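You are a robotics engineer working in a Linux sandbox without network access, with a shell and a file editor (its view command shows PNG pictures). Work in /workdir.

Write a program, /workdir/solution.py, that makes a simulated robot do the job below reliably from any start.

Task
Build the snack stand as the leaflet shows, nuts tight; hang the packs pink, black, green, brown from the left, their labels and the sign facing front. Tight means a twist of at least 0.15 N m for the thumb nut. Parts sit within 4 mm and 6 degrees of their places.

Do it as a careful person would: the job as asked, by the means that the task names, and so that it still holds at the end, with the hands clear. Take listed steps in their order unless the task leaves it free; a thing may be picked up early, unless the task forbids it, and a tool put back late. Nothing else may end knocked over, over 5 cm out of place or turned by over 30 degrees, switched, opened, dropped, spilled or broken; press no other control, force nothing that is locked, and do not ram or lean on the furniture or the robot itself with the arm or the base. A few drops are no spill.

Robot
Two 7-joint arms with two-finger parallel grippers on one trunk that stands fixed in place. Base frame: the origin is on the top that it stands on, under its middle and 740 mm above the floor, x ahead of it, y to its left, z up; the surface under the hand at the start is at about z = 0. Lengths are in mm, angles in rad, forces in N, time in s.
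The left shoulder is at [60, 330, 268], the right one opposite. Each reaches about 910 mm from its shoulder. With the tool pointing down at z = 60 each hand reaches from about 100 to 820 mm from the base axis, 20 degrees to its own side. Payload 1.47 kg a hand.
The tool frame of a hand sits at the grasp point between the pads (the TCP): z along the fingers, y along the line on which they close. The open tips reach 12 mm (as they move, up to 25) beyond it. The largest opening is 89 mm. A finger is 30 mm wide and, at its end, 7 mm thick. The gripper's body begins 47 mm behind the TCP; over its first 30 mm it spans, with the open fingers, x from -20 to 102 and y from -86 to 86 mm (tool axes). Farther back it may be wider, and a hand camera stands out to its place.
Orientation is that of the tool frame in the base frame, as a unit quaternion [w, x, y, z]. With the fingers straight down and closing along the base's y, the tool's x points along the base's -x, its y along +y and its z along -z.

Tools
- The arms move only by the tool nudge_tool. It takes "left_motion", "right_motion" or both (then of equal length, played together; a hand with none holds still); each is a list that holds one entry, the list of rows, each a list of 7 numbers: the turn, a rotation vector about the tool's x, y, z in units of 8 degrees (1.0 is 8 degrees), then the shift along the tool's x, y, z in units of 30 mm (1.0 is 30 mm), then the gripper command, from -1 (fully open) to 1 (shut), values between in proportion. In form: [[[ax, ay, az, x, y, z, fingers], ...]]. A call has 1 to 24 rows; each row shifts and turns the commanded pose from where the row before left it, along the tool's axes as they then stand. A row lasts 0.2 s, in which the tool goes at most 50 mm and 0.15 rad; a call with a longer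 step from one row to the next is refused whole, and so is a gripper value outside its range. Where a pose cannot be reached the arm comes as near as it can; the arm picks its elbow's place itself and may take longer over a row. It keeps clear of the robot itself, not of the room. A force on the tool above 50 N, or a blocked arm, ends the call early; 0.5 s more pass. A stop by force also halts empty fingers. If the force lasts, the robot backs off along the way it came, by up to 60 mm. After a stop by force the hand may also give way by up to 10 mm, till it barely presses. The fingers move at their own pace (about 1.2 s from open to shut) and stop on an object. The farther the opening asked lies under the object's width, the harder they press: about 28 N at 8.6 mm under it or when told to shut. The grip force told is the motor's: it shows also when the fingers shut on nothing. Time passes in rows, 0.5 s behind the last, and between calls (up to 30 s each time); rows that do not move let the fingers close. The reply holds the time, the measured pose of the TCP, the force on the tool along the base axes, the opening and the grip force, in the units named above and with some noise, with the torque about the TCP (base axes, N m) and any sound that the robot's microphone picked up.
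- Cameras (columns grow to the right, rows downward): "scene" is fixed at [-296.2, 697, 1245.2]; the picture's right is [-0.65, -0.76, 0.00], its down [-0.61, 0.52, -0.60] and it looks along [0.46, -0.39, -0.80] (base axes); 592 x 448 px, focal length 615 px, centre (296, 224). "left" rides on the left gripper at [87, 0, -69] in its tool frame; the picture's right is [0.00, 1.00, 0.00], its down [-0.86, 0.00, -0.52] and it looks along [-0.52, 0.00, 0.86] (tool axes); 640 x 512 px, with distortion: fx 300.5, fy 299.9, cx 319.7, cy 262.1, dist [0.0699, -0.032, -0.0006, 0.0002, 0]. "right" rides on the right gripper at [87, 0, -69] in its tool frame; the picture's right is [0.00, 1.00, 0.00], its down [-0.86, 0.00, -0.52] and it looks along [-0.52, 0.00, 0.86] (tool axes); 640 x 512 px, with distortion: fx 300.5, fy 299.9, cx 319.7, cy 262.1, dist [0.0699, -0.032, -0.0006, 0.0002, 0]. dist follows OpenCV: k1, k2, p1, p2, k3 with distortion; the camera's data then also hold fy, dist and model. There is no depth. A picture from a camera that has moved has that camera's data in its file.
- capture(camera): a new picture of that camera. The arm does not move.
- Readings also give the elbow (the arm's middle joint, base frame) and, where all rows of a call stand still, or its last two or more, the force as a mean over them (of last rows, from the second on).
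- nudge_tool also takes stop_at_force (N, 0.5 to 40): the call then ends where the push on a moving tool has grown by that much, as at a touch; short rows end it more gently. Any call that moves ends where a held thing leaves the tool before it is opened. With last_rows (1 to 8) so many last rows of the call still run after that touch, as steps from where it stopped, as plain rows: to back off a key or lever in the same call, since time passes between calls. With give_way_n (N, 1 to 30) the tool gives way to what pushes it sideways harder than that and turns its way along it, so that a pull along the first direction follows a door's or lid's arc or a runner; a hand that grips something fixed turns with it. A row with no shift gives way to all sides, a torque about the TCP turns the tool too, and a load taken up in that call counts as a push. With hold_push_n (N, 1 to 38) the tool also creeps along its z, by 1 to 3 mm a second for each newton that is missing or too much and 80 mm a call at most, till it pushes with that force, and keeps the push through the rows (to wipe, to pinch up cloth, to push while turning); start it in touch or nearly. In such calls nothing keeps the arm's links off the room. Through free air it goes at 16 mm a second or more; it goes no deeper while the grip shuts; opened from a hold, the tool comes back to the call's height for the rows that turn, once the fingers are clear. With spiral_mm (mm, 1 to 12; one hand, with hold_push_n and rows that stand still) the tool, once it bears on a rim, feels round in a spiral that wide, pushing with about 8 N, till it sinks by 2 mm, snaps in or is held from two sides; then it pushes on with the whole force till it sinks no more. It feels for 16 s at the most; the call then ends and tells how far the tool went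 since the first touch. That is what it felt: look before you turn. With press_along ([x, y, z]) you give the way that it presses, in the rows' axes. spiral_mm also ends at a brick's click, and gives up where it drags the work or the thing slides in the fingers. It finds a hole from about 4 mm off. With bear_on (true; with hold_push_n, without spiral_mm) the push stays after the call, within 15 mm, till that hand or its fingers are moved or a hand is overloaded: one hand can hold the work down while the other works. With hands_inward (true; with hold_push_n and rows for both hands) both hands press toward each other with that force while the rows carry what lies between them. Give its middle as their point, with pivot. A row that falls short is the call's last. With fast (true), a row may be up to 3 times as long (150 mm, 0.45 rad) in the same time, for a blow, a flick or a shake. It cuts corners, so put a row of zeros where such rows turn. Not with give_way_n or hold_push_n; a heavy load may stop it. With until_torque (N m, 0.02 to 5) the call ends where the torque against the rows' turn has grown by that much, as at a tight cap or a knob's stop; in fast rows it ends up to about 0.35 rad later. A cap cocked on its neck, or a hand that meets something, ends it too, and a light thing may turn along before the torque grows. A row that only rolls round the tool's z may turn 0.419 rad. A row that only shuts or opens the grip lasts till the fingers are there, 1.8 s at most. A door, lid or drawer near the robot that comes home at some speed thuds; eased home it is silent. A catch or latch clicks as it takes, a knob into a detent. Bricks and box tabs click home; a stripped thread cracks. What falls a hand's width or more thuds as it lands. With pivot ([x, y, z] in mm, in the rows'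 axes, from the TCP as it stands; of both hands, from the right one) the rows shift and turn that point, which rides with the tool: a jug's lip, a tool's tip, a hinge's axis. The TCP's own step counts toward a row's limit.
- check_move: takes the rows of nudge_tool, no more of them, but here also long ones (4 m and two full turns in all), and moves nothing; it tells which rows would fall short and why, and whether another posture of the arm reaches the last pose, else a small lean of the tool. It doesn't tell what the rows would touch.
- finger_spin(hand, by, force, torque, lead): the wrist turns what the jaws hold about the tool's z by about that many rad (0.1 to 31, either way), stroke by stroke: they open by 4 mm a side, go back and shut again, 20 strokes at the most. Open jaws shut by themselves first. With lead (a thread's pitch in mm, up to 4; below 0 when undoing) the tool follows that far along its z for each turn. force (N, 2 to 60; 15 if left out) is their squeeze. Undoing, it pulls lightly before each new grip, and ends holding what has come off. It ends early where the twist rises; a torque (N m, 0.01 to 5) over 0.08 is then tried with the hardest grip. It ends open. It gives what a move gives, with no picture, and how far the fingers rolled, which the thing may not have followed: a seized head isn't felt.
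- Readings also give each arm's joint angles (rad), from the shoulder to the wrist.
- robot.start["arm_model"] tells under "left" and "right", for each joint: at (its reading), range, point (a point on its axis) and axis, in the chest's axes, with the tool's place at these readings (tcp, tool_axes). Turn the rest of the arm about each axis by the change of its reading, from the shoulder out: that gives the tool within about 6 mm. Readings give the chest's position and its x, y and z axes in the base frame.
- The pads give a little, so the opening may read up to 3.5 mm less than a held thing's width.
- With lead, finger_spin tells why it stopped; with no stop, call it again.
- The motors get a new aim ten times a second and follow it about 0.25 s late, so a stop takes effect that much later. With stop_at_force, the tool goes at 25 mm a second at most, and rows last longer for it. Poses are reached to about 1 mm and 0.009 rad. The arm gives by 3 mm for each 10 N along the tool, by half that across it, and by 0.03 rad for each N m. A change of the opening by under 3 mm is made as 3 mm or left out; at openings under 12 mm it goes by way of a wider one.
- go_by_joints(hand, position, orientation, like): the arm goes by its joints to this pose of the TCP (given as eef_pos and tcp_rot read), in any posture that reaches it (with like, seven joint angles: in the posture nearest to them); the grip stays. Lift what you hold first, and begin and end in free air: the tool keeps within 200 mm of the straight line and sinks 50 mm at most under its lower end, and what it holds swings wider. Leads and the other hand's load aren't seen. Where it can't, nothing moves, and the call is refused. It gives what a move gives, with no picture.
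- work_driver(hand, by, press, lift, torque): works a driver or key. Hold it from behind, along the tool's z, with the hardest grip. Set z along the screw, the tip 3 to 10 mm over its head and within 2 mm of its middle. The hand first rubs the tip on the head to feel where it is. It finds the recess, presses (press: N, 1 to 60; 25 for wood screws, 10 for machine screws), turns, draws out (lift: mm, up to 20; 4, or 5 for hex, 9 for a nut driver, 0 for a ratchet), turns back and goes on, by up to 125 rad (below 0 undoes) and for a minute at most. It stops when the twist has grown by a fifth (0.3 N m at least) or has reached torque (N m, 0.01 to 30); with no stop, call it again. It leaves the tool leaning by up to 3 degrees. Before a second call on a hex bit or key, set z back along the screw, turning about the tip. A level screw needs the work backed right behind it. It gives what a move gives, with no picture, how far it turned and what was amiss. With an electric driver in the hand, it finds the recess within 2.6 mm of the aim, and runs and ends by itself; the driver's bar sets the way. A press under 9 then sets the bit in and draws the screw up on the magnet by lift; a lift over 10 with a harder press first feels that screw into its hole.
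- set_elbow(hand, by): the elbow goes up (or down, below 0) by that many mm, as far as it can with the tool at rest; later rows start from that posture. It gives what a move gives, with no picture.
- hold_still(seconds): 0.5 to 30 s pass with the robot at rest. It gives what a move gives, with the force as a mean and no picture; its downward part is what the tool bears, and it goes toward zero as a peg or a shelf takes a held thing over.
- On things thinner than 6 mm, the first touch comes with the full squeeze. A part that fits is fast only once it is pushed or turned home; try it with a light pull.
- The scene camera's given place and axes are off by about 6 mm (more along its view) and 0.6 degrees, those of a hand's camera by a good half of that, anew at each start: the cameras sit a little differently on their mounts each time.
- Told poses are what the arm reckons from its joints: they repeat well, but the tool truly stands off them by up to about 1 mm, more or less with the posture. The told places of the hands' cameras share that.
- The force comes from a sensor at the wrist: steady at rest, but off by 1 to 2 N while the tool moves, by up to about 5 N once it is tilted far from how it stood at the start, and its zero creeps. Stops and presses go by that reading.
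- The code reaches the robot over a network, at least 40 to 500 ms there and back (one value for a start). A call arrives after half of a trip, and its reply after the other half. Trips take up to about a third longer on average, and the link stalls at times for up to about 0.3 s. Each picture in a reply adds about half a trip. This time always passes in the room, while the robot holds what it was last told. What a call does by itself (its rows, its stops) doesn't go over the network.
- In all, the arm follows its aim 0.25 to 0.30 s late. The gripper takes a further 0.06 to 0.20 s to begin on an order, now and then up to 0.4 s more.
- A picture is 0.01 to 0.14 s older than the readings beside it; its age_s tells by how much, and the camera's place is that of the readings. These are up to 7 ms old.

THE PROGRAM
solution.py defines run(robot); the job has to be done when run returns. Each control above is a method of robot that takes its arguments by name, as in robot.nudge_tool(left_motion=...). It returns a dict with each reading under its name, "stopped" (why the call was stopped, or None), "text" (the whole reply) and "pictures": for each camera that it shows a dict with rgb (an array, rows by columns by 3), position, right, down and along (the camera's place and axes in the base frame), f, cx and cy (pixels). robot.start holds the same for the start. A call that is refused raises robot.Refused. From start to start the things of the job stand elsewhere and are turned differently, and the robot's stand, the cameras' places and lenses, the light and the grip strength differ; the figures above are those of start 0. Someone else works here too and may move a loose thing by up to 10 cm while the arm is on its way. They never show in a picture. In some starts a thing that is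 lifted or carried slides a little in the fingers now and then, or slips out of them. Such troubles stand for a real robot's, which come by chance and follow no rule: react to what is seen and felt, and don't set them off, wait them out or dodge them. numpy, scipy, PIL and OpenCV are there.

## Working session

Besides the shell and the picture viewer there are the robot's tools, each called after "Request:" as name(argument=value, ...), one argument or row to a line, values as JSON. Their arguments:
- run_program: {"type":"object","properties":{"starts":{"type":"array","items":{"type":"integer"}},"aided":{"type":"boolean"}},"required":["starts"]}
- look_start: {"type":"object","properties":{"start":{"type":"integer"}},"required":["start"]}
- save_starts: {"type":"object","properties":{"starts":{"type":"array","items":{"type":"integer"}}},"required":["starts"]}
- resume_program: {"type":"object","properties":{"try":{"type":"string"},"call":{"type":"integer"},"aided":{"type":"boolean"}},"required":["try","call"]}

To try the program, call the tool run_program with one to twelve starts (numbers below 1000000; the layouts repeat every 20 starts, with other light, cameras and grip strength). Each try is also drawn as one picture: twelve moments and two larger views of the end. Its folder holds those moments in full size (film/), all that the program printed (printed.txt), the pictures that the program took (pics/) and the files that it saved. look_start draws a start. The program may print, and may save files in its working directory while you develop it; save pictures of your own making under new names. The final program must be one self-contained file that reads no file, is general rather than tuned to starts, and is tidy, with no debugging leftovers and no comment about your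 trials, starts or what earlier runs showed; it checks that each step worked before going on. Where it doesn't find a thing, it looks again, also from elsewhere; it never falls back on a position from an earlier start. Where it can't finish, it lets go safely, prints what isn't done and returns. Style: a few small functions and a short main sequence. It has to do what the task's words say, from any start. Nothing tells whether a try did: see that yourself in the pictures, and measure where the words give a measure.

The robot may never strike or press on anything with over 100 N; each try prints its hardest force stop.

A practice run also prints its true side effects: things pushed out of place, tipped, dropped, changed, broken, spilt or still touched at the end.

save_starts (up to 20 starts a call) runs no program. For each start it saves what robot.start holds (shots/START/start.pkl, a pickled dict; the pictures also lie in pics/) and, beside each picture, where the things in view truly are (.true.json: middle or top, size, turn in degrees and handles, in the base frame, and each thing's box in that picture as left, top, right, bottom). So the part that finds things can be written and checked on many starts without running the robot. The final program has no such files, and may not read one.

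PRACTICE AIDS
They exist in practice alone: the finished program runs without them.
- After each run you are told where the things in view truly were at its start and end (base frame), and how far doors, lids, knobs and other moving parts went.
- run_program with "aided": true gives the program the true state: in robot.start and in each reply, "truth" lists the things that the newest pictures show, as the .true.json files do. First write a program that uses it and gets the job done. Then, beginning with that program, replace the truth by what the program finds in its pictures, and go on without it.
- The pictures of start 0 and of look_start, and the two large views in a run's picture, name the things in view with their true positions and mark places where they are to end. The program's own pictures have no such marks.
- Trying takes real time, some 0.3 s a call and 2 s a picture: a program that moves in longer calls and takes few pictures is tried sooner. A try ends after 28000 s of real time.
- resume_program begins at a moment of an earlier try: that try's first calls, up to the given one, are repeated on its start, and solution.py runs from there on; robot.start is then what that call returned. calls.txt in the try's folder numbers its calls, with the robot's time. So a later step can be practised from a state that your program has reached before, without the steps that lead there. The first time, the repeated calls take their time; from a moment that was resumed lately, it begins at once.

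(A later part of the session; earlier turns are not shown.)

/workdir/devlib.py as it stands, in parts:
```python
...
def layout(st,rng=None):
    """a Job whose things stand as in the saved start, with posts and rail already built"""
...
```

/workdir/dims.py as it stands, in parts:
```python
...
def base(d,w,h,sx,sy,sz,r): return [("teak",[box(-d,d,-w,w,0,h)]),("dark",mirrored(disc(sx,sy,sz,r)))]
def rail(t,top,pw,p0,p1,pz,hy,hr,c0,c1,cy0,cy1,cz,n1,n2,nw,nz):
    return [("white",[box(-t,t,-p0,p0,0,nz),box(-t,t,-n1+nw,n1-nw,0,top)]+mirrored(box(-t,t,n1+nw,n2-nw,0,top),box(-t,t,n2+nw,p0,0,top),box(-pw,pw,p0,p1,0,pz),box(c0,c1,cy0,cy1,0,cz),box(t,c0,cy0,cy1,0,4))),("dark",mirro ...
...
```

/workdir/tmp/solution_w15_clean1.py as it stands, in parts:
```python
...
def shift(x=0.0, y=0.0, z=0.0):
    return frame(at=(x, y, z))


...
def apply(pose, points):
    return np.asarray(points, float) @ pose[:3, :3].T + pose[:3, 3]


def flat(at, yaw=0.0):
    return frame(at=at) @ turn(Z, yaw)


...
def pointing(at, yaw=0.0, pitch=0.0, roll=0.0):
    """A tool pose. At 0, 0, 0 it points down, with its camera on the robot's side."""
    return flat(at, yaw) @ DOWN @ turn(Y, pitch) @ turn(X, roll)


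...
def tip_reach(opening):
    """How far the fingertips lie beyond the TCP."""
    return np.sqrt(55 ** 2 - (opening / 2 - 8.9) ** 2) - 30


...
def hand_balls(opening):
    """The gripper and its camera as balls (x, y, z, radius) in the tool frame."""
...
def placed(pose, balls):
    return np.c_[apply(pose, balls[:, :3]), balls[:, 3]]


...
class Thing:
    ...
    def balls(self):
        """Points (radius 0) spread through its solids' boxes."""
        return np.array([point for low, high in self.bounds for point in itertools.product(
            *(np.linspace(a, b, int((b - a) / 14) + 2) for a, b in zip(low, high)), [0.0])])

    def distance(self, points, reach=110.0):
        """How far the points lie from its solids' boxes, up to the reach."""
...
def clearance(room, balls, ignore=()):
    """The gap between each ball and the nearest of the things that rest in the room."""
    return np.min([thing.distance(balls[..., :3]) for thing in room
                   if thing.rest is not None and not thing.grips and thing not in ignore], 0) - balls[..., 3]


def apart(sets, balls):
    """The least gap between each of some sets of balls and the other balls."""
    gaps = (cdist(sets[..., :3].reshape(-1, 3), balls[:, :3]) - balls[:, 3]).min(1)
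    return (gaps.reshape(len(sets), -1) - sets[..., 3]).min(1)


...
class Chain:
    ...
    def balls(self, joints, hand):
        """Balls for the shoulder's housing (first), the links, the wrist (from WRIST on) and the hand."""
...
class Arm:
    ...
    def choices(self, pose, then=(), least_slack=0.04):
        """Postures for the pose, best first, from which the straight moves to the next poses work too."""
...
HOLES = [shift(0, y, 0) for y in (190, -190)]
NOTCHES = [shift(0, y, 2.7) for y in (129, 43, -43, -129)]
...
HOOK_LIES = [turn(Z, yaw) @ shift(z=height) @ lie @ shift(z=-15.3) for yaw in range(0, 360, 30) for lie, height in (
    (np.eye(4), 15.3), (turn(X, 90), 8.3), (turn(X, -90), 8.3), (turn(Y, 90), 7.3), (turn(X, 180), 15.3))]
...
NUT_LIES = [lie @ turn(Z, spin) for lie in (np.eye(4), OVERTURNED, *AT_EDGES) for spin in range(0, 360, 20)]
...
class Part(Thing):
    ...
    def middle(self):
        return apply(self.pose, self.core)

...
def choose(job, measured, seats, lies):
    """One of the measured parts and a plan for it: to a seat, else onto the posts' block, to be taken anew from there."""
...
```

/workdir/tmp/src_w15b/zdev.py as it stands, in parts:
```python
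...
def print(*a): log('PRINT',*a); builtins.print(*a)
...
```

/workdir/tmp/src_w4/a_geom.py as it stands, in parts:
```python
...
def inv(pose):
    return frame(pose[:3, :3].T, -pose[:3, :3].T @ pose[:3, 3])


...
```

```bash
cd /workdir && cat src/a_geom.py src/e_fit.py; cat dry.py dryall
```

```text
"""Builds the snack stand: posts, rail, thumb nuts, hooks, packs and sign.

The hand cameras find each part by fitting its outline to the pictures. The arms travel by their joints through free
air and come to a part in straight moves that stop at a touch. Each step is checked, and done again after a mishap.
"""
import contextlib
import itertools

import cv2
import numpy as np
from numpy.linalg import inv
from scipy.optimize import least_squares
from scipy.spatial import ConvexHull
from scipy.spatial.distance import cdist
from scipy.spatial.transform import Rotation

X, Y, Z = np.eye(3)


# ---------------------------------------------------------------- poses (4 x 4, mm)

def frame(rot=np.eye(3), at=(0, 0, 0)):
    pose = np.eye(4)
    pose[:3, :3], pose[:3, 3] = rot, at
    return pose


def shift(x=0.0, y=0.0, z=0.0):
    return frame(at=(x, y, z))


def turn(axis, degrees):
    return frame(Rotation.from_rotvec(np.radians(degrees) * np.asarray(axis, float)).as_matrix())


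def twist(six):
    """The pose for a shift (mm) and a rotation vector (degrees)."""
    return frame(Rotation.from_rotvec(np.radians(six[3:6])).as_matrix(), six[:3])


def untwist(pose):
    return np.r_[pose[:3, 3], np.degrees(Rotation.from_matrix(pose[:3, :3]).as_rotvec())]


def apply(pose, points):
    return np.asarray(points, float) @ pose[:3, :3].T + pose[:3, 3]


def flat(at, yaw=0.0):
    return frame(at=at) @ turn(Z, yaw)


def yaw_of(pose):
    return np.degrees(np.arctan2(pose[1, 0], pose[0, 0]))


def unit(vector):
    return vector / np.maximum(np.linalg.norm(vector, axis=-1, keepdims=True), 1e-9)


def norm(vector):
    return np.linalg.norm(vector, axis=-1)


def wrap(degrees):
    return (degrees + 180) % 360 - 180


DOWN = turn(Y, 180)


def pointing(at, yaw=0.0, pitch=0.0, roll=0.0):
    """A tool pose. At 0, 0, 0 it points down, with its camera on the robot's side."""
    return flat(at, yaw) @ DOWN @ turn(Y, pitch) @ turn(X, roll)


# ---------------------------------------------------------------- finding things in pictures

PAINTS = {  # the tint that falls at its outline; its ranges of red / green, blue / green and brightness (the table: 1)
    "red": ((2, -4, 2), (2.3, 30), (0.5, 2.2), (0.15, 1.2)),
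    "pink": ((2.5, -5, 2.5), (1.9, 3.3), (1.05, 1.6), (0.35, 1.1)),
    "green": ((-2, 4, -3), (0.2, 0.7), (0.1, 0.6), (0.25, 1.0)),
    "brown": ((0, -1.5, -2.5), (1.35, 1.85), (0.45, 0.75), (0.25, 0.56)),
    "black": ((-1.5, -1.5, -1.5), (0.85, 1.3), (0.72, 1.2), (0.0, 0.33)),
    "dark": ((-1.5, -1.5, -1.5), (0.85, 1.25), (0.75, 1.2), (0.0, 0.6)),
    "teak": ((4, -1, -3), (1.33, 1.7), (0.52, 0.82), (0.5, 1.2)),
    "pine": ((3, 0, -3), (1.12, 1.32), (0.55, 0.85), (0.6, 1.8)),
    "orange": ((3, -1, -4), (1.45, 2.0), (0.1, 0.52), (0.45, 1.4)),
    "white": ((0, 0, 3), (0.9, 1.1), (0.88, 1.1), (1.28, 3.0)),
    "light": ((1, 1, 1),),
    "any": (None,),
}
PACK_PAINTS = ("pink", "black", "green", "brown")
PAINTS.update({"lit " + paint: (*PAINTS[paint][:3], np.multiply(PAINTS[paint][3], 1.35)) for paint in PACK_PAINTS})


def mask_of(picture, paint):
    """Two layers: the pixels of that paint, and those that the fingers and the fitted parts leave free."""
    if paint not in picture.masks:
        smooth = cv2.GaussianBlur(picture.even, (0, 0), 0.8) + 0.01
        values = (smooth[..., 0] / smooth[..., 1], smooth[..., 2] / smooth[..., 1], smooth.mean(2))
        mask = np.all([(low < value) & (value < high) for value, (low, high) in zip(values, PAINTS[paint][1:])], 0)
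        free = cv2.copyMakeBorder(np.ones(np.subtract(mask.shape, 2), np.uint8), 1, 1, 1, 1, cv2.BORDER_CONSTANT)
        covers = [apply(picture.tool, solid.corners) for solid in finger_solids(picture.opening)[1:]]
        covers += [apply(pose, solid.corners) for thing, pose, solids in picture.screens if thing and thing.fitted
                   for solid in solids if apply(inv(picture.pose) @ pose, solid.corners)[:, 2].min() > 50]
        for corners in covers:
            hull = cv2.convexHull(picture.pixels(corners).round().astype(np.int32))
            cv2.fillConvexPoly(free, hull, 0)
            cv2.polylines(free, [hull], True, 0, 5)
        picture.masks[paint] = np.dstack([mask * free, free]).astype(np.float32)
    return picture.masks[paint]


TABLE = np.dstack(np.meshgrid(np.arange(60.0, 680, 2), np.arange(-700.0, 700, 2), indexing="ij"))


def blobs(pictures, paint, heights, lengths, share=0.52):
    """Poses on the table, y along the length, where that share of the pictures has a patch of the paint at such a height.

    Small things may touch each other, so their overlong patches give several poses."""
    plan, small = np.zeros(TABLE.shape[:2], np.uint8), lengths[0] < 40
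    for height in heights:
        points = np.dstack([TABLE, np.full(TABLE.shape[:2], height)])
        votes = sum((sample(mask_of(picture, paint), picture.pixels(points)) for picture in pictures), 0 * TABLE)
        plan |= votes[..., 0] > np.maximum(share * votes[..., 1], 0.8)
    plan, found = cv2.morphologyEx(plan, cv2.MORPH_CLOSE, np.ones((3, 3) if small else (9, 9))), []
    for contour in cv2.findContours(plan, cv2.RETR_EXTERNAL, cv2.CHAIN_APPROX_NONE)[0]:
        (x, y), size, angle = cv2.minAreaRect(TABLE[contour[:, 0, 1], contour[:, 0, 0]].astype(np.float32))
        if lengths[0] < max(size) < lengths[1] * (2.5 if small else 1):
            middle, more = flat((x, y, 0), (angle + 90 * (size[0] > size[1]) + 90) % 180 - 90), int(max(size) / lengths[1])
            found += [middle @ shift(y=k * (max(size) / 2 - 12) / max(more, 1)) for k in range(-more, more + 1)]
    return found


def visible_outline(thing, pose, picture, spacing):
    """For each paint of the thing, the points of its outline (own frame) that show, and their normals in the picture."""
    eye = apply(inv(pose), picture.pose[:3, 3])
    spacing *= max(min(norm(solid.corners - eye).min() for solid in thing.solids), 80) / picture.focal[0]
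    for paint, solids in (entry for entry in thing.shape if entry[0]):
        points, outward = (np.vstack(column) for column in zip(*(solid.outline(eye, spacing) for solid in solids)))
        beside, far = points + outward * norm(points - eye)[:, None] / picture.focal[0], norm(points - eye)
        world, pixels = apply(pose, beside), picture.pixels(apply(pose, points))
        rays = unit(world - picture.pose[:3, 3])
        shows = (rays @ picture.pose[:3, 2] > 0.58) & (np.abs(pixels - (320, 256)) < (312, 248)).all(1)
        for solid in thing.solids:
            shows &= solid.entry(eye, beside) > (1e6 if solid in solids else 1 - 2.5 / far)
        for owner, place, screens in picture.screens if shows.any() else ():
            back = inv(place)
            start = apply(back, picture.pose[:3, 3])
            for solid in () if owner and owner.name == thing.name else screens:
                way = place[:3, :3] @ (solid.middle - start)
                if (rays @ way).max() ** 2 > way @ way - solid.radius ** 2:
                    shows &= solid.entry(start, apply(back, world)) > 1 - 2 / far
        if shows.any():
            along = unit(picture.pixels(apply(pose, points + np.cross(outward, unit(points - eye)))) - pixels)
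            across = picture.pixels(world) - pixels
            yield paint, points[shows], unit(across - along * (across * along).sum(1, keepdims=True))[shows]


def fit(thing, prior, pictures, slack, about=np.eye(4), reaches=(6, 4, 2.5, 2), spacing=3.0):
    """The pose near the prior whose outline matches the pictures, and the share of the outline that is then found.

    slack tells how far the prior may be off (mm, degrees), along and about the axes of a frame on the thing."""
    def changed(six):
        return prior @ about @ twist(six) @ inv(about)

    change, score = np.zeros(7), 0.0
    firmness = np.diag(1 / np.r_[slack, 0.3] ** 2)
    for reach in reaches:
        pose, slopes, gaps, weights = changed(change), [], [], []
        nearby = [changed(change + 0.05 * step) for step in np.eye(7)[:6]]
        for picture in pictures:
            for paint, points, normals in visible_outline(thing, pose, picture, spacing):
                pixels = picture.pixels(apply(pose, points))
                offsets, steps = find_edges(picture.even, pixels, normals, reach, PAINTS[paint][0])
                moved = picture.pixels([apply(other, points) for other in nearby])
                slopes.append(np.c_[((moved - pixels) * normals).sum(2).T / 0.05, np.ones(len(points))])
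                gaps.append(offsets + slopes[-1][:, :6] @ change[:6])
                weights.append(np.clip((steps - 0.15) / 0.6, 0, 1))
        if sum(map(len, gaps)) < 8:
            return prior, 0.0
        slopes, gaps, weights = np.vstack(slopes), np.concatenate(gaps), np.concatenate(weights)
        for scale in np.array([1, 0.6, 0.4, 0.3, 0.3]) * reach:
            trust = weights / (1 + ((gaps - slopes @ change) / scale) ** 2) ** 2
            change = np.linalg.solve((slopes.T * trust) @ slopes + firmness, slopes.T @ (trust * gaps))
        score = (weights * np.exp(-0.5 * (gaps - slopes @ change) ** 2)).sum() / (len(gaps) + 8)
    return changed(change), score


def best_fit(thing, guesses, pictures, slack, about=np.eye(4)):
    """The best of the fits that begin at the guesses."""
    rough = [fit(thing, guess, pictures, slack, about, (10, 6, 3), 6.0) for guess in guesses]
    fine = [fit(thing, pose, pictures, slack, about) for pose, _ in sorted(rough, key=lambda found: -found[1])[:4]]
    return max(fine + [(np.eye(4), 0.0)], key=lambda found: found[1])
# kinematic dry run with stubbed vision: ./py dry.py steps starts...   (steps like 0,1,2 or all)
import sys,devlib as D
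from devlib import *
class Refused(Exception): pass
class Fake:
    Refused=Refused
    def __init__(s,job): s.job=job; s.r=job.left.reading; s.r['stopped']=None; s.worst=(99,''); s.n=0; s.slack=9
    def put(s,a,q):
        T=a.chain.forward(np.array(q)[None])[0][0]; x,y,z,w=Rotation.from_matrix(T[:3,:3]).as_quat(); h=a.side
        s.r.update({h+'_eef_pos':T[:3,3].tolist(),h+'_tcp_rot':[w,x,y,z],h+'_joint angles':list(q)}); return {}
    def go_by_joints(s,hand,position,orientation,like): s.n+=1; return s.put(getattr(s.job,hand),like)
    def nudge_tool(s,**k):
        arms=[a for a in s.job.arms if a.side+'_motion' in k]; T={a:a.aim for a in arms}
        for i in range(len(k[arms[0].side+'_motion'][0])):
            for a in arms:
                r=k[a.side+'_motion'][0][i]; assert norm(r[3:6])*30<50 and norm(r[:3])*8<(24 if abs(r[2])>0.99*norm(r[:3]) else 8.6),r
                T[a]=T[a]@twist(np.r_[np.array(r[3:6])*30,np.array(r[:3])*8]); q,ok=a.chain.solve(T[a],a.joints[None]); s.put(a,q[0])
                s.slack=min(s.slack,a.chain.slack(q[0]) if ok[0] else -9)
                s.r[a.side+'_grip_width']=max((1-r[6])/2*89,s.W)
        for a in arms:
            b=a.chain.balls(a.joints[None],hand_balls(a.width))[0]; o=a.other.chain.balls(a.other.joints[None],hand_balls(a.other.width))[0]
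            g=(cdist(b[:,:3],o[:,:3])-b[:,3:]-o[:,3]).min(); s.worst=min(s.worst,(round(g),'other arm'))
            for t in s.job.room:
                if t.rest is not None and not t.grips and t is not s.part and t.name!='clutter': s.worst=min(s.worst,(round(clearance([t],b).min()),t.name))
        return {}
Arm.capture=lambda s:None
Part.check=lambda *a,**k:None
Part.spot=lambda *a,**k:True
def round_up(job,pictures,near=None,reach=0):
    for kind in (job.nuts,job.hooks):
        loose=[p for p in kind if not p.fitted]; R=[p.rest for p in loose if p.rest is not None]
        R.sort(key=lambda r:sum(norm(apply(r,kind[0].core)-l)<15 for l in job.letdowns))
        for p,r in zip(loose,R+[None]*4): p.rest=r; p.score=0 if r is None else 0.8 if near is not None and norm(p.middle-near)<75 else 0.5
D.round_up=round_up
_choose=D.choose
def choose(*a):
    r=_choose(*a); F.how+='' if r[1] else f's{r[2]}'; return r
D.choose=choose
D.fit=lambda thing,prior,*a,**k:(prior,1)
D.regard=lambda arm,part,pictures=None:[None]
D.feel_height=lambda *a:None
_take=D.take
def take(part,grasps,width,*a): F.W=width; F.g=[part.pose@g for g in grasps.values()][0]; _take(part,grasps,width,*a)
D.take=take
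_lower=D.lower
def lower(part,goal,force):
    if 'pack' in part.name: return 7
    _lower(part,goal,0); return 0
D.lower=lower
_look=D.look
def look(*a,**k):
    r=_look(*a,**k); F.views.append(len(r)); return r
D.look=look
_run_down=D.run_down
def run_down(arm):
    start=arm.aim
    for a in (-23,23,0): arm.move(start@turn(Z,a))
    return 0.3
D.run_down=run_down
LAST=[]
_travel=Arm.travel
def travel(s,pose,then=(),**k): LAST[:]=[s,pose,then]; return _travel(s,pose,then,**k)
Arm.travel=travel
def near(a,q):
    b=a.chain.balls(q[None],a.balls())[0]
    return [(t.name,round(clearance([t],b).min())) for t in a.room if t.rest is not None and not t.grips and clearance([t],b).min()<20]
def why(a,pose,then):
    q=a.chain.postures(pose); c=a.choices(pose,then)
    return f"\n    from {a.pose[:3,3].round()} {a.joints} gap {a.gaps(a.joints[None]).round()} {near(a,a.joints)} raised {len(a.raised(a.joints))}\n    to {pose[:3,3].round()} z{pose[:3,2]} postures {len(q)} plain {len(a.choices(pose))} choices {len(c)} "+(f"{c[0]} {near(a,c[0])} raised {len(a.raised(c[0]))}" if len(c) else f"{a.gaps(q).round() if len(q) else ''}")
D.calibrate=lambda *a:MOUNT.copy()
want=range(16) if sys.argv[1]=='all' else eval('['+sys.argv[1]+']')
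for st in map(int,sys.argv[2:]):
    job=layout(st,np.random.default_rng(1)); F=Fake(job); F.W=0; t0=time.time(); out=[]
    t=[t for t in truth(st) if 'notched' in t['name']][0]; job.rail.rest=tpose(t,14)@shift(-6)
    for p,S in zip(job.posts,POST_STANDS): p.rest=job.board.rest@S
    for p in job.nuts+job.hooks:
        if p.rest is not None: settle(job,p)
    for a in job.arms: a.robot=F; F.put(a,a.joints); a.aim=a.pose
    if -1 in want:
        r=pickle.load(open(f'/workdir/shots/{st}/start.pkl','rb')); F.part=None; F.views=[]; wall=job.side_wall.rest; job.clutter.rest=shift(z=202)
        for a in job.arms: F.put(a,r[a.side+'_joint angles']); a.aim=a.pose
        g0=[round(a.gaps(a.joints[None])[0]) for a in job.arms]
        try: overview(job.left); overview(job.right); job.side_wall.rest=wall
        except Failed as e: print(st,e,F.views,why(*LAST)); continue
        look(job.right,np.mean([p.rest[:3,3] for p in job.packs if p.rest is not None],0)-6.5*Z,280,40,np.array([180,0,150,30,-150,-30])); q=job.right.joints; park(job.right)
        out.append(f'survey{F.views} {g0} {q.round(1)} n{F.n} wall{wall[1,3]:.0f}'); job.clutter.rest=shift(z=58)
    for k,(step,part,*args) in enumerate(D.steps(job)):
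        F.part=part; F.worst=(99,''); F.slack=9; F.views=[]; F.how=''
        if k in want and part.rest is not None:
            try:
              try: step(job,part,*args)
              except Failed as e:
                if 'no room' not in str(e): raise
                F.how+='NOROOM'; round_up(job,None); step(job,part,*args)
              out.append(f"{k}:{F.how}L{np.degrees(np.arcsin(-F.g[1,2])):.0f} {F.worst[0]}{F.worst[1][:4]}"+(f" slack{F.slack:.2f}" if F.slack<0.1 else '')+(f" v{F.views}" if F.views and min(F.views)<(1 if k>10 else 2) else ''))
            except Failed as e: out.append(f"{k}:FAILED {e} {why(*LAST)}"); break
        elif step.__name__!='tighten':
            part.fitted=True
            part.rest={'set_post':lambda:job.base.rest@args[0]@shift(z=-30),'set_rail':lambda:job.base.rest@shift(22.5,0,178),'set_nut':lambda:job.rail.rest@args[0]@shift(z=8),'set_hook':lambda:job.rail.rest@args[0],'set_pack':lambda:args[0].rest@shift(-25,0,2.7),'set_sign':lambda:job.rail.rest@SLOT}[step.__name__]()
    print(st,*out,f'{time.time()-t0:.0f}s',flush=True)
    if os.environ.get('WHY') and 'FAILED' in out[-1]:
        a,pose,then=LAST; goal=a.choices(pose,then)[0]; S,E=a.raised(a.joints),a.raised(goal)
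        def tell(p,q):
            way=np.linspace(p,q,30); g=a.gaps(way); k=g.argmin(); return f"{a.is_clear(p,q,15,True)} min {g.min():.0f} at {k} {a.chain.forward(way[k][None])[0][0][:3,3].round()} {near(a,way[k])}"
        for q in S[1:]: print('  up',tell(S[0],q))
        for q in E[1:]: print('  down',tell(q,goal))
        for p in S[::2]:
            for q in E[::2]: print('  across',tell(p,q))
#!/bin/bash
cd /workdir; ./py dry.py $1 0 1 2 3 4 5 6 7 8 9 > tmp/dry_0.txt 2>&1 & ./py dry.py $1 10 11 12 13 14 15 16 17 18 19 > tmp/dry_1.txt 2>&1; wait; cat tmp/dry_0.txt tmp/dry_1.txt
```

```bash
cd /workdir && for r in 033_start169 033_start171 037_start234 038_start227 041_start278 034_start184 038_start233 038_start245; do echo "=== $r"; grep -m1 "base spot" runs/$r/log.txt | cut -c1-100;  grep -m1 "parts board spot" runs/$r/log.txt | cut -c1-100; awk '/PRINT (hook|thumb nut): it slipped/{print prev2; print prev; print; f=1} f&&/\* plan/{print; f=0} /^  #/{prev2=prev; prev=$0}' runs/$r/log.txt | cut -c1-190; done; grep -n "" runs/055_start292/calls.txt | sed -n '425,470p' | tr '\n' ';'
```

```text
=== 033_start169
    * base spot 2 [244.1 -25.2   0. ] y-0.9 z[-0. -0.] 0.92
    * parts board spot 2 [438.1 306.6   0. ] y-5.9 z[-0. -0.] 0.7
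  #240 l go_by t685.6 p[329.7 304.3 242.6] y157.4 z[0.    0.002] w0.0/20 F[-0.1  0.8  0.2] M[-0.1   0.01  0.01] [ 0.7 -0.8 -0.5  2.6 -0.4  1.3  0.1] UNLIKE [ 0.9 -0.5  0.   2.2  0.   1.4  2.
  #241 l nudge12 t688.7 p[329.4 304.1 286.4] y157.2 z[0.    0.002] w0.0/20 F[0.  0.1 0.1] M[-0.02  0.02  0.01]  {'stop_at_force': 12}  
PRINT hook: it slipped from the left hand
    * plan seat 0 14.6 [369.8 280.7  49.7] y81.5 z[ 0.009 -0.009] [268.2 102.8 219.7] y89.0 z[0.    0.001]
=== 033_start171
    * base spot 2 [220.  -69.8  -0. ] y-1.0 z[-0.  0.] 0.89
    * parts board spot 2 [411.  267.1   0. ] y3.8 z[ 0. -0.] 0.76
  #326 l nudge6 t904.2 p[396.1 390.1  55.2] y-88.0 z[ 0.018 -0.685] w16.8/28 F[ 0.1 -0.3  0.4] M[ 0.08 -0.02  0.  ]    
  #327 l nudge3 t905.9 p[395.9 390.3 115.6] y-88.0 z[ 0.018 -0.685] w0.0/17 F[0.3 0.  0.6] M[ 0.07  0.01 -0.03]   stopped in row 3 (left hand): the held thing left the tool; the commanded po
PRINT hook: it slipped from the left hand
    * plan upright 0 14.6 [386.  411.5  30.3] y133.6 z[-0.521  0.509] [389.6 265.5  62.2] y-176.2 z[0.706 0.047]
=== 037_start234
    * base spot 2 [248.3 -86.3  -0. ] y-176.7 z[0. 0.] 0.93
    * parts board spot 2 [410.5 275.5  -0. ] y0.0 z[0. 0.] 0.77
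  #364 l nudge6 t984.8 p[347.6 243.3  73.7] y-89.5 z[-0.001  0.001] w14.8/22 F[ 0.  -0.3 -0.1] M[ 0.06  0.04 -0.02]    
  #365 l nudge2 t986.0 p[347.5 243.6 114.5] y-89.4 z[-0.003 -0.   ] w11.2/2 F[ 0.3  0.2 -0.1] M[-0.02  0.07 -0.02]    
PRINT hook: it slipped from the left hand
    * plan seat 0 14.6 [290.1 194.4  42.1] y-91.3 z[ 0.009 -0.001] [225.2 -37.9 222.2] y93.3 z[ 0.003 -0.   ]
=== 038_start227
    * base spot 2 [241.8 -12.1  -0. ] y-3.7 z[-0. -0.] 0.89
    * parts board spot 2 [411.8 325.1   0. ] y-0.2 z[0. 0.] 0.67
  #264 l go_by t712.4 p[300.1  18.7 380.1] y-3.8 z[-0.008  0.   ] w0.0/22 F[ 0.7 -0.6 -1.7] M[ 0.02  0.09 -0.04] [ 0.9 -0.3  0.   1.9  0.   1.5 -2.3] UNLIKE [ 0.9 -0.3 -0.   2.2  0.   1.2 -2
  #265 l nudge12 t715.5 p[300.4  18.  421.7] y-3.8 z[-0.01   0.004] w0.0/22 F[ 0.3  0.1 -0.3] M[-0.01  0.06 -0.03]  {'stop_at_force': 12}  
PRINT hook: it slipped from the left hand
    * plan seat 0 14.6 [272.5 357.2  49.8] y90.0 z[-0.011  0.007] [267.8  28.8 220. ] y86.0 z[-0.003 -0.002]
=== 041_start278
    * base spot 4 [ 232.7 -126.9    0. ] y5.5 z[-0.  0.] 0.9
    * parts board spot 2 [414.7 215.   -0. ] y-2.4 z[-0.  0.] 0.76
  #303 l go_by t898.6 p[299.7 109.  235.2] y-91.0 z[0.001 0.001] w0.0/15 F[0.8 0.7 0.4] M[-0.11  0.13  0.02] [ 0.7 -0.5  0.   2.5  0.   1.2  2.3] UNLIKE [ 1.4  0.3 -0.3  1.4  0.1  1.5  2.8] 
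  #304 l nudge12 t901.7 p[299.1 110.9 278.5] y-90.9 z[0.001 0.004] w0.0/15 F[ 0.5  0.3 -0.6] M[-0.07  0.11  0.01]  {'stop_at_force': 12}  
PRINT hook: it slipped from the left hand
    * plan lying 0 14.6 [307.3   2.7  32. ] y77.6 z[-0.188 -0.523] [414.8 229.5  61.6] y87.7 z[-0.02 -0.5 ]
=== 034_start184
    * base spot 2 [281.7 -69.7  -0. ] y-6.5 z[-0.  0.] 0.82
    * parts board spot 2 [472.4 272.8   0. ] y-3.4 z[0. 0.] 0.72
  #149 l go_by t343.0 p[ 382.3 -114.8  350.6] y-121.3 z[0.103 0.097] w0.0/22 F[-4.3 -0.2  8.9] M[-0.19 -0.33 -0.07] [ 1.2  0.3 -0.2  1.3 -0.1  1.5  2. ] UNLIKE [ 1.2  0.7 -0.   1.   0.   1.5
  #150 l nudge12 t346.3 p[ 382.1 -112.1  379.6] y-121.5 z[0.099 0.129] w0.0/23 F[0.2 0.4 0.2] M[-0.06  0.02 -0.02]  {'stop_at_force': 12}  
PRINT thumb nut: it slipped from the left hand
    * plan seat 0 25.6 [444.2 -51.   26.4] y-169.8 z[0.005 0.001] [ 280.4 -260.3  218.6] y-106.7 z[-0.001 -0.001]
=== 038_start233
    * base spot 2 [238.9   4.5  -0. ] y-3.3 z[-0.  0.] 0.92
    * parts board spot 2 [410.7 325.    0. ] y-0.0 z[0. 0.] 0.72
  #113 l go_by t254.6 p[217.1 321.5 148.4] y-153.3 z[-0.358 -0.171] w0.0/23 F[-1.1  0.3 -0.7] M[-0.04 -0.09  0.05] [ 1.1 -1.4 -1.1  2.8 -0.7  1.7  1.2] UNLIKE [ 0.9 -0.5 -0.2  2.4 -0.2  1.7 
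  #114 l nudge12 t257.7 p[216.2 320.8 192.4] y-153.4 z[-0.358 -0.173] w0.0/22 F[-0.6  0.3 -0.7] M[-0.05 -0.03  0.03]  {'stop_at_force': 12}  
PRINT thumb nut: it slipped from the left hand
    * plan seat 0 25.6 [219.6 315.9  33. ] y-13.5 z[-0.201  0.041] [272.6 188.5 219.8] y-83.2 z[-0.015  0.204]
=== 038_start245
    * base spot 2 [227.3  22.5  -0. ] y1.6 z[-0.  0.] 0.88
    * parts board spot 2 [411.4 324.8   0. ] y-0.1 z[0. 0.] 0.73
  #139 l go_by t297.1 p[366.2 310.1 327.9] y169.7 z[-0.054  0.285] w0.0/22 F[0. 0. 0.] M[0. 0. 0.] [ 1.  -0.6 -0.5  2.2 -0.5  1.7  0.4]  stopped (left hand): the held thing left the tool; th
  #140 l nudge12 t300.2 p[365.9 310.5 373.3] y169.8 z[-0.052  0.283] w0.0/22 F[-0.1  0.3 -0.1] M[-0.04 -0.01 -0.01]  {'stop_at_force': 12}  
PRINT thumb nut: it slipped from the left hand
    * plan seat 0 25.6 [287.8 404.   31.4] y-164.9 z[-0.008 -0.167] [ 253.4 -166.9  220.7] y-98.8 z[-0.009 -0.001]
425:425 1239.5 s go_by_joints;426:426 1268.2 s go_by_joints;427:427 1269.2 s go_by_joints;428:428 1270.9 s go_by_joints;429:429 1271.1 s capture;430:430 1275.5 s go_by_joints;431:431 1275.8 s capture;432:432 1281.7 s go_by_joints;433:433 1284.7 s go_by_joints;434:434 1287.5 s go_by_joints;435:435 1287.8 s capture;436:436 1289.4 s go_by_joints;437:437 1293.7 s go_by_joints;438:438 1294.7 s go_by_joints;439:439 1295.1 s capture;440:440 1298.7 s nudge_tool;441:441 1302.9 s nudge_tool;442:442 1304.8 s go_by_joints;443:443 1306.9 s go_by_joints;444:444 1308.2 s go_by_joints;445:445 1309.8 s go_by_joints;446:446 1312.5 s nudge_tool;447:447 1316.2 s go_by_joints;448:448 1316.4 s capture;449:449 1320.1 s go_by_joints;450:450 1320.3 s capture;451:451 1323.7 s go_by_joints;452:452 1323.9 s capture;453:453 1326.2 s go_by_joints;454:454 1327.4 s go_by_joints;455:455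 1329.1 s go_by_joints;456:456 1330.0 s nudge_tool;457:457 1331.6 s go_by_joints;458:458 1332.7 s go_by_joints;459:459 1334.1 s go_by_joints;460:460 1335.9 s go_by_joints;461:461 1336.2 s capture;462:462 1343.5 s go_by_joints;463:463 1343.8 s capture;464:464 1346.6 s go_by_joints;465:465 1346.8 s capture;466:466 1350.7 s go_by_joints;467:467 1370.3 s go_by_joints;468:468 1372.2 s go_by_joints;469:469 1374.0 s go_by_joints;470:470 1374.2 s capture;
```

```bash
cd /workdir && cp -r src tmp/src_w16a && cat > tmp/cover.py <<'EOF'
import sys,devlib as D
from devlib import *
def scene(st,rng,kind='hook'):
    job=layout(st,rng)
    for p in job.posts+[job.rail]: p.fitted=True
    for p,h in zip(job.nuts,HOLES): p.rest=job.rail.rest@h@shift(z=8); p.fitted=True
    n=rng.integers(4)
    for k,(p,h) in enumerate(zip(job.hooks,NOTCHES)):
        p.rest=job.rail.rest@h if k<n and kind=='hook' else None; p.fitted=p.rest is not None
    part=job.hooks[n] if kind=='hook' else job.nuts[1]; part.fitted=False
    while True:
        at=np.r_[job.base.rest[:2,3]+(rng.uniform(-110,210),rng.uniform(-200,330)),0]
        lie=HOOK_LIES[rng.choice([1,2,1,2,1,2,3,4])] if kind=='hook' else np.eye(4)
        for level,ground in ((22,job.base),(4,job.board),(0,job.walls)):
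            part.rest=flat(at+level*Z,rng.uniform(0,360))@lie
            if ground.distance(at+(level-1)*Z)<0: break
        others=[t for t in job.room if t is not job.clutter]
        b=placed(part.rest,part.balls())+(0,0,1,0)
        if clearance(others,b,[part]).min()>0 and apart(b[None],job.left.chain.column)[0]>0: return job,part,n
if __name__=='__main__':
    kind=sys.argv[1]
    for seed in range(int(sys.argv[2]),int(sys.argv[3])):
        rng=np.random.default_rng(seed); st=seed%20; job,part,n=scene(st,rng,kind); t0=time.time()
        seats,lies=([job.rail.rest@NOTCHES[n]],HOOK_LIES) if kind=='hook' else ([job.rail.rest@HOLES[1]@flat(14*Z,y) for y in range(0,360,20)],NUT_LIES)
        try: r=choose(job,[part],seats,lies); out=f'ok direct={r[1]} skew={r[2]}'
        except Failed as e: out='NONE'
        print(seed,st,(part.middle-job.base.rest[:3,3]).round(),'abs',part.middle[:2].round(),'z',part.rest[:3,2].round(2),out,f'{time.time()-t0:.0f}s',flush=True)
EOF
(timeout 560 ./py tmp/cover.py hook 0 60 > tmp/cov0.txt 2>&1 & timeout 560 ./py tmp/cover.py hook 60 120 > tmp/cov1.txt 2>&1; wait); cat tmp/cov0.txt tmp/cov1.txt | grep -c ok;  cat tmp/cov0.txt tmp/cov1.txt | grep -v " ok "
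```

```text
73
5 5 [13. 16. 30.] abs [241.  39.] z [-0.3   0.95  0.  ] NONE 1s
6 6 [-0. -4. 30.] abs [226. -33.] z [0.71 0.7  0.  ] NONE 1s
7 7 [145.  48.   7.] abs [387.  36.] z [-0.03  1.    0.  ] NONE 2s
8 8 [ 43. -72.  29.] abs [ 286. -203.] z [0.4  0.92 0.  ] NONE 2s
9 9 [ -89. -197.   15.] abs [ 155. -223.] z [-0. -0. -1.] NONE 1s
15 15 [160.  94.   8.] abs [409.  77.] z [-0.64 -0.77  0.  ] NONE 2s
17 17 [13. 27. 30.] abs [287. -49.] z [ 0.64 -0.77  0.  ] NONE 1s
18 18 [ -20. -156.   30.] abs [ 214. -283.] z [0.19 0.98 0.  ] NONE 1s
28 8 [141. -25.  15.] abs [ 384. -156.] z [-0. -0. -1.] NONE 1s
29 9 [142. 127.   8.] abs [386. 101.] z [ 0.74 -0.68  0.  ] NONE 1s
30 10 [  27. -151.   30.] abs [ 250. -140.] z [ 0.55 -0.84  0.  ] NONE 1s
34 14 [210. 283.   8.] abs [459. 197.] z [-0.54  0.84  0.  ] NONE 1s
37 17 [ 204. -166.    8.] abs [ 478. -242.] z [0.81 0.58 0.  ] NONE 1s
40 0 [ 42. -21.  37.] abs [268. -27.] z [-0.  0. -1.] NONE 2s
46 6 [-85. -56.  15.] abs [141. -85.] z [ 0. -0. -1.] NONE 1s
47 7 [ 29. -36.  29.] abs [271. -48.] z [-0.22 -0.98  0.  ] NONE 1s
48 8 [ 99. 257.   8.] abs [342. 126.] z [0.99 0.14 0.  ] NONE 1s
51 11 [-41. 227.   7.] abs [180. 157.] z [-1.    0.05  0.  ] NONE 1s
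52 12 [177.  51.   8.] abs [482.  43.] z [0.11 0.99 0.  ] NONE 1s
55 15 [78. 69.  7.] abs [327.  52.] z [-0.99 -0.14  0.  ] NONE 1s
56 16 [  5. 112.  29.] abs [304.   8.] z [0.98 0.19 0.  ] NONE 1s
57 17 [-1.  9. 29.] abs [273. -67.] z [0.55 0.83 0.  ] NONE 1s
58 18 [-32. -90.  37.] abs [ 202. -217.] z [-0. -0. -1.] NONE 1s
66 6 [ 112. -161.   15.] abs [ 338. -190.] z [-0. -0. -1.] NONE 1s
68 8 [ -53. -113.   30.] abs [ 190. -244.] z [-1.    0.01  0.  ] NONE 1s
69 9 [ 43. 233.   8.] abs [287. 207.] z [ 0.9  -0.43  0.  ] NONE 1s
76 16 [108. 182.  15.] abs [407.  78.] z [-0.  0. -1.] NONE 0s
77 17 [133. 120.  15.] abs [407.  44.] z [-0. -0. -1.] NONE 1s
78 18 [ 56. 244.  15.] abs [290. 117.] z [ 0.  0. -1.] NONE 1s
81 1 [ -21. -176.   30.] abs [ 213. -244.] z [-0.98  0.2   0.  ] NONE 1s
82 2 [ 53. 223.   8.] abs [334.  90.] z [ 0.88 -0.47  0.  ] NONE 1s
84 4 [-41.   3.  30.] abs [240. -66.] z [-0.5  -0.86  0.  ] NONE 1s
86 6 [-54. 126.  30.] abs [172.  97.] z [0.72 0.7  0.  ] NONE 1s
87 7 [ 186. -198.    8.] abs [ 428. -210.] z [-0.96  0.28  0.  ] NONE 1s
91 11 [ 17. 104.  30.] abs [238.  34.] z [-0.86 -0.52  0.  ] NONE 1s
93 13 [ 29. 151.  37.] abs [268. 156.] z [-0. -0. -1.] NONE 1s
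96 16 [121. -83.  15.] abs [ 420. -187.] z [ 0.  0. -1.] NONE 1s
99 19 [ 87. 101.  15.] abs [358. 159.] z [ 0.  0. -1.] NONE 1s
101 1 [ 79. -44.   7.] abs [ 313. -112.] z [-0.66  0.75  0.  ] NONE 1s
102 2 [ -32. -142.   30.] abs [ 249. -275.] z [0.98 0.18 0.  ] NONE 1s
105 5 [-25. -28.  30.] abs [203.  -5.] z [-0.09  1.    0.  ] NONE 1s
106 6 [ -97. -135.   15.] abs [ 129. -164.] z [ 0. -0. -1.] NONE 0s
110 10 [ 54. 178.  37.] abs [277. 189.] z [-0.  0. -1.] NONE 0s
111 11 [ -2. 179.  29.] abs [219. 109.] z [-0.86  0.5   0.  ] NONE 1s
116 16 [ 191. -188.    8.] abs [ 490. -292.] z [-0.76  0.65  0.  ] NONE 2s
117 17 [-13. 170.  30.] abs [261.  94.] z [0.63 0.78 0.  ] NONE 1s
118 18 [-21. -86.  37.] abs [ 213. -213.] z [-0.  0. -1.] NONE 0s
```

```bash
cd /workdir && cat > tmp/cover2.py <<'EOF'
import sys,re
sys.path.insert(0,'tmp')
from cover import *
def cands(part,rolls=(0,)):
    points=apply(part.rest,part.balls()[:,:3]); floor=points[:,2].min(); out=[]
    for yaw,pitch,roll in itertools.product(range(0,360,15),range(-55,56,11),rolls):
        s=np.sin(np.radians(pitch))
        tool=pointing(np.r_[part.middle[:2],floor+2],yaw,pitch,roll)
        tool=tool@shift(0,0,0)
        x,y,_=apply(inv(tool),points).T
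        y=y[np.abs(x)<22]; w=np.ptp(y)
        tool=tool@shift(0,(y.min()+y.max())/2,-tip_reach(14))
        tool=shift(z=floor+1.5-placed(tool,hand_balls(14))[:,2].min()+1)@tool
        out.append((w/10+abs(pitch)/20+abs(roll)/5,w,tool,(yaw,pitch,roll)))
    return sorted(out,key=lambda e:e[0])
def attempt(job,part,arm,mode,rolls=(0,)):
    others=[t for t in job.room if t is not part and t is not job.clutter]; n=0
    for cost,w,tool,tag in cands(part,rolls):
        if w>45: continue
        hand=hand_balls(w+8)
        way=[shift(z=h)@tool for h in (0,5,12,25,45,70,98)] if mode=='up' else [tool]+[shift(z=8)@tool@shift(z=-b) for b in (0,10,25,45,70,98)]
        balls=np.array([placed(p,hand) for p in way])
        g=clearance(others,balls).min(1)
        if g[0]<0.4 or g[1:].min()<2 or g[-1]<8 or apart(balls,np.vstack([arm.chain.column,arm.other.chain.column])).min()<4: continue
        n+=1
        arm.reading[arm.side+'_grip_width']=w+8
        c=arm.choices(way[-1],[way[1],way[0]],0.06)
        if len(c): return f'{tag}w{w:.0f}'
        if n>40: break
    return f'-{n}'
seeds=[int(l.split()[0]) for f in('tmp/cov0.txt','tmp/cov1.txt') for l in open(f) if 'NONE' in l][int(sys.argv[1])::2]
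for seed in seeds:
    rng=np.random.default_rng(seed); st=seed%20; job,part,n=scene(st,rng); t0=time.time()
    r=[attempt(job,part,a,m) for a in job.arms for m in('up','axis')]
    if all(x[0]=='-' for x in r): r+=[attempt(job,part,a,'axis',(-20,20)) for a in job.arms]
    print(seed,(part.middle-job.base.rest[:3,3]).round(),'abs',part.middle[:2].round(),*r,f'{time.time()-t0:.0f}s',flush=True)
EOF
(timeout 560 ./py tmp/cover2.py 0 > tmp/cov2a.txt 2>&1 & timeout 560 ./py tmp/cover2.py 1 > tmp/cov2b.txt 2>&1; wait); cat tmp/cov2a.txt tmp/cov2b.txt | sort -n; grep -n "def tip_reach" -A4 src/*.py
```

```text
5 [13. 16. 30.] abs [241.  39.] (180, -55, 0)w34 (225, -55, 0)w34 (180, -55, 0)w34 -2 1s
6 [-0. -4. 30.] abs [226. -33.] (345, -22, 0)w39 (330, -22, 0)w33 (345, -22, 0)w39 (330, -22, 0)w33 1s
7 [145.  48.   7.] abs [387.  36.] (180, 0, 0)w31 (180, 0, 0)w31 (180, 0, 0)w31 (180, 0, 0)w31 0s
8 [ 43. -72.  29.] abs [ 286. -203.] (30, 44, 0)w32 (210, -22, 0)w32 (30, 44, 0)w32 (240, -44, 0)w20 2s
9 [ -89. -197.   15.] abs [ 155. -223.] (270, -22, 0)w19 (285, -22, 0)w17 (285, -22, 0)w17 (285, -22, 0)w17 1s
15 [160.  94.   8.] abs [409.  77.] (0, 0, 0)w42 (0, 0, 0)w42 (0, 0, 0)w42 (0, 0, 0)w42 0s
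17 [13. 27. 30.] abs [287. -49.] (0, -33, 0)w42 (45, -33, 0)w32 (0, -33, 0)w42 (15, -33, 0)w34 1s
18 [ -20. -156.   30.] abs [ 214. -283.] -1 -0 -1 -0 -0 -0 2s
28 [141. -25.  15.] abs [ 384. -156.] (180, 0, 0)w20 (180, 0, 0)w20 (180, 0, 0)w20 (180, 0, 0)w20 0s
29 [142. 127.   8.] abs [386. 101.] (225, 22, 0)w31 (195, 11, 0)w40 (225, 22, 0)w31 (195, 11, 0)w40 1s
30 [  27. -151.   30.] abs [ 250. -140.] (210, -44, 0)w31 (210, -33, 0)w31 (210, -44, 0)w31 (210, -33, 0)w31 1s
34 [210. 283.   8.] abs [459. 197.] -0 -0 -0 -0 -0 -0 1s
37 [ 204. -166.    8.] abs [ 478. -242.] -20 -15 (105, -11, 0)w34 (105, -11, 0)w34 1s
40 [ 42. -21.  37.] abs [268. -27.] (210, -44, 0)w18 (210, -22, 0)w18 (210, -44, 0)w18 (210, -22, 0)w18 1s
46 [-85. -56.  15.] abs [141. -85.] (30, 0, 0)w17 (30, 0, 0)w17 (30, 0, 0)w17 (30, 0, 0)w17 0s
47 [ 29. -36.  29.] abs [271. -48.] (165, -33, 0)w31 (225, -33, 0)w30 (165, -33, 0)w31 (225, -33, 0)w30 1s
48 [ 99. 257.   8.] abs [342. 126.] (105, -11, 0)w32 (105, -33, 0)w32 (105, -11, 0)w32 -3 1s
51 [-41. 227.   7.] abs [180. 157.] -5 -2 (285, -11, 0)w34 -2 2s
52 [177.  51.   8.] abs [482.  43.] -0 -0 -0 -0 -0 -0 2s
55 [78. 69.  7.] abs [327.  52.] -0 -0 -0 -0 -0 -0 3s
56 [  5. 112.  29.] abs [304.   8.] (0, -44, 0)w22 (15, -33, 0)w19 (0, -44, 0)w22 (15, -33, 0)w19 1s
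57 [-1.  9. 29.] abs [273. -67.] -3 (15, -33, 0)w33 -3 (15, -33, 0)w33 1s
58 [-32. -90.  37.] abs [ 202. -217.] (315, -11, 0)w19 (300, -11, 0)w18 (120, 22, 0)w18 (120, 22, 0)w18 0s
66 [ 112. -161.   15.] abs [ 338. -190.] (135, -11, 0)w19 (300, 11, 0)w18 (135, -11, 0)w19 (300, 11, 0)w18 0s
68 [ -53. -113.   30.] abs [ 190. -244.] (315, 0, 0)w43 (315, 0, 0)w43 (285, -33, 0)w33 (285, -22, 0)w33 1s
69 [ 43. 233.   8.] abs [287. 207.] (270, -22, 0)w34 (270, -22, 0)w34 (270, -22, 0)w34 -6 1s
76 [108. 182.  15.] abs [407.  78.] (240, 0, 0)w23 (225, 0, 0)w21 (240, 0, 0)w23 (225, 0, 0)w21 0s
77 [133. 120.  15.] abs [407.  44.] (180, -11, 0)w18 (0, 11, 0)w18 (180, -11, 0)w18 (0, 11, 0)w18 0s
78 [ 56. 244.  15.] abs [290. 117.] (150, -11, 0)w20 (315, -11, 0)w17 (150, -11, 0)w20 (315, -11, 0)w17 0s
81 [ -21. -176.   30.] abs [ 213. -244.] -0 -0 -0 -0 -0 -0 2s
82 [ 53. 223.   8.] abs [334.  90.] (90, 44, 0)w36 (90, 44, 0)w36 (90, 44, 0)w36 -1 1s
84 [-41.   3.  30.] abs [240. -66.] (345, -22, 0)w33 (345, -11, 0)w33 (345, -22, 0)w33 (345, -11, 0)w33 0s
86 [-54. 126.  30.] abs [172.  97.] -10 (345, -22, 0)w40 -10 (345, -44, 0)w40 2s
87 [ 186. -198.    8.] abs [ 428. -210.] (60, 0, 0)w33 (60, 0, 0)w33 (60, 0, 0)w33 (60, 0, 0)w33 0s
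91 [ 17. 104.  30.] abs [238.  34.] -0 (135, -44, 0)w33 -0 (135, -44, 0)w33 1s
93 [ 29. 151.  37.] abs [268. 156.] -0 (135, -44, 0)w22 -0 (135, -44, 0)w22 1s
96 [121. -83.  15.] abs [ 420. -187.] (180, -11, 0)w18 (180, -11, 0)w18 (180, -11, 0)w18 (180, -11, 0)w18 1s
99 [ 87. 101.  15.] abs [358. 159.] (150, -11, 0)w20 (150, -11, 0)w20 (150, -11, 0)w20 (150, -11, 0)w20 0s
101 [ 79. -44.   7.] abs [ 313. -112.] -3 -5 (135, -44, 0)w19 (135, -44, 0)w19 2s
102 [ -32. -142.   30.] abs [ 249. -275.] (330, -11, 0)w31 (330, -11, 0)w31 (300, -33, 0)w34 (105, 33, 0)w32 1s
105 [-25. -28.  30.] abs [203.  -5.] (15, -11, 0)w33 (0, -11, 0)w32 (15, -11, 0)w33 (0, -11, 0)w32 1s
106 [ -97. -135.   15.] abs [ 129. -164.] (225, -11, 0)w18 (240, -11, 0)w19 (225, -11, 0)w18 (240, -11, 0)w19 1s
110 [ 54. 178.  37.] abs [277. 189.] -0 -0 -0 -0 (330, 22, 20)w30 (330, 22, 20)w30 2s
111 [ -2. 179.  29.] abs [219. 109.] (0, -55, 0)w30 (0, -22, 0)w30 -2 (0, -22, 0)w30 1s
116 [ 191. -188.    8.] abs [ 490. -292.] -31 -21 (45, 0, 0)w32 (45, 0, 0)w32 2s
117 [-13. 170.  30.] abs [261.  94.] (330, -22, 0)w33 (330, -22, 0)w33 (330, -22, 0)w33 (315, -22, 0)w32 1s
118 [-21. -86.  37.] abs [ 213. -213.] (345, -11, 0)w21 (330, -11, 0)w24 (315, -33, 0)w27 (315, -33, 0)w27 2s
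src/b_cam.py:8:def tip_reach(opening):
src/b_cam.py-9-    """How far the fingertips lie beyond the TCP."""
src/b_cam.py-10-    return np.sqrt(55 ** 2 - (opening / 2 - 8.9) ** 2) - 30
src/b_cam.py-11-
src/b_cam.py-12-
```

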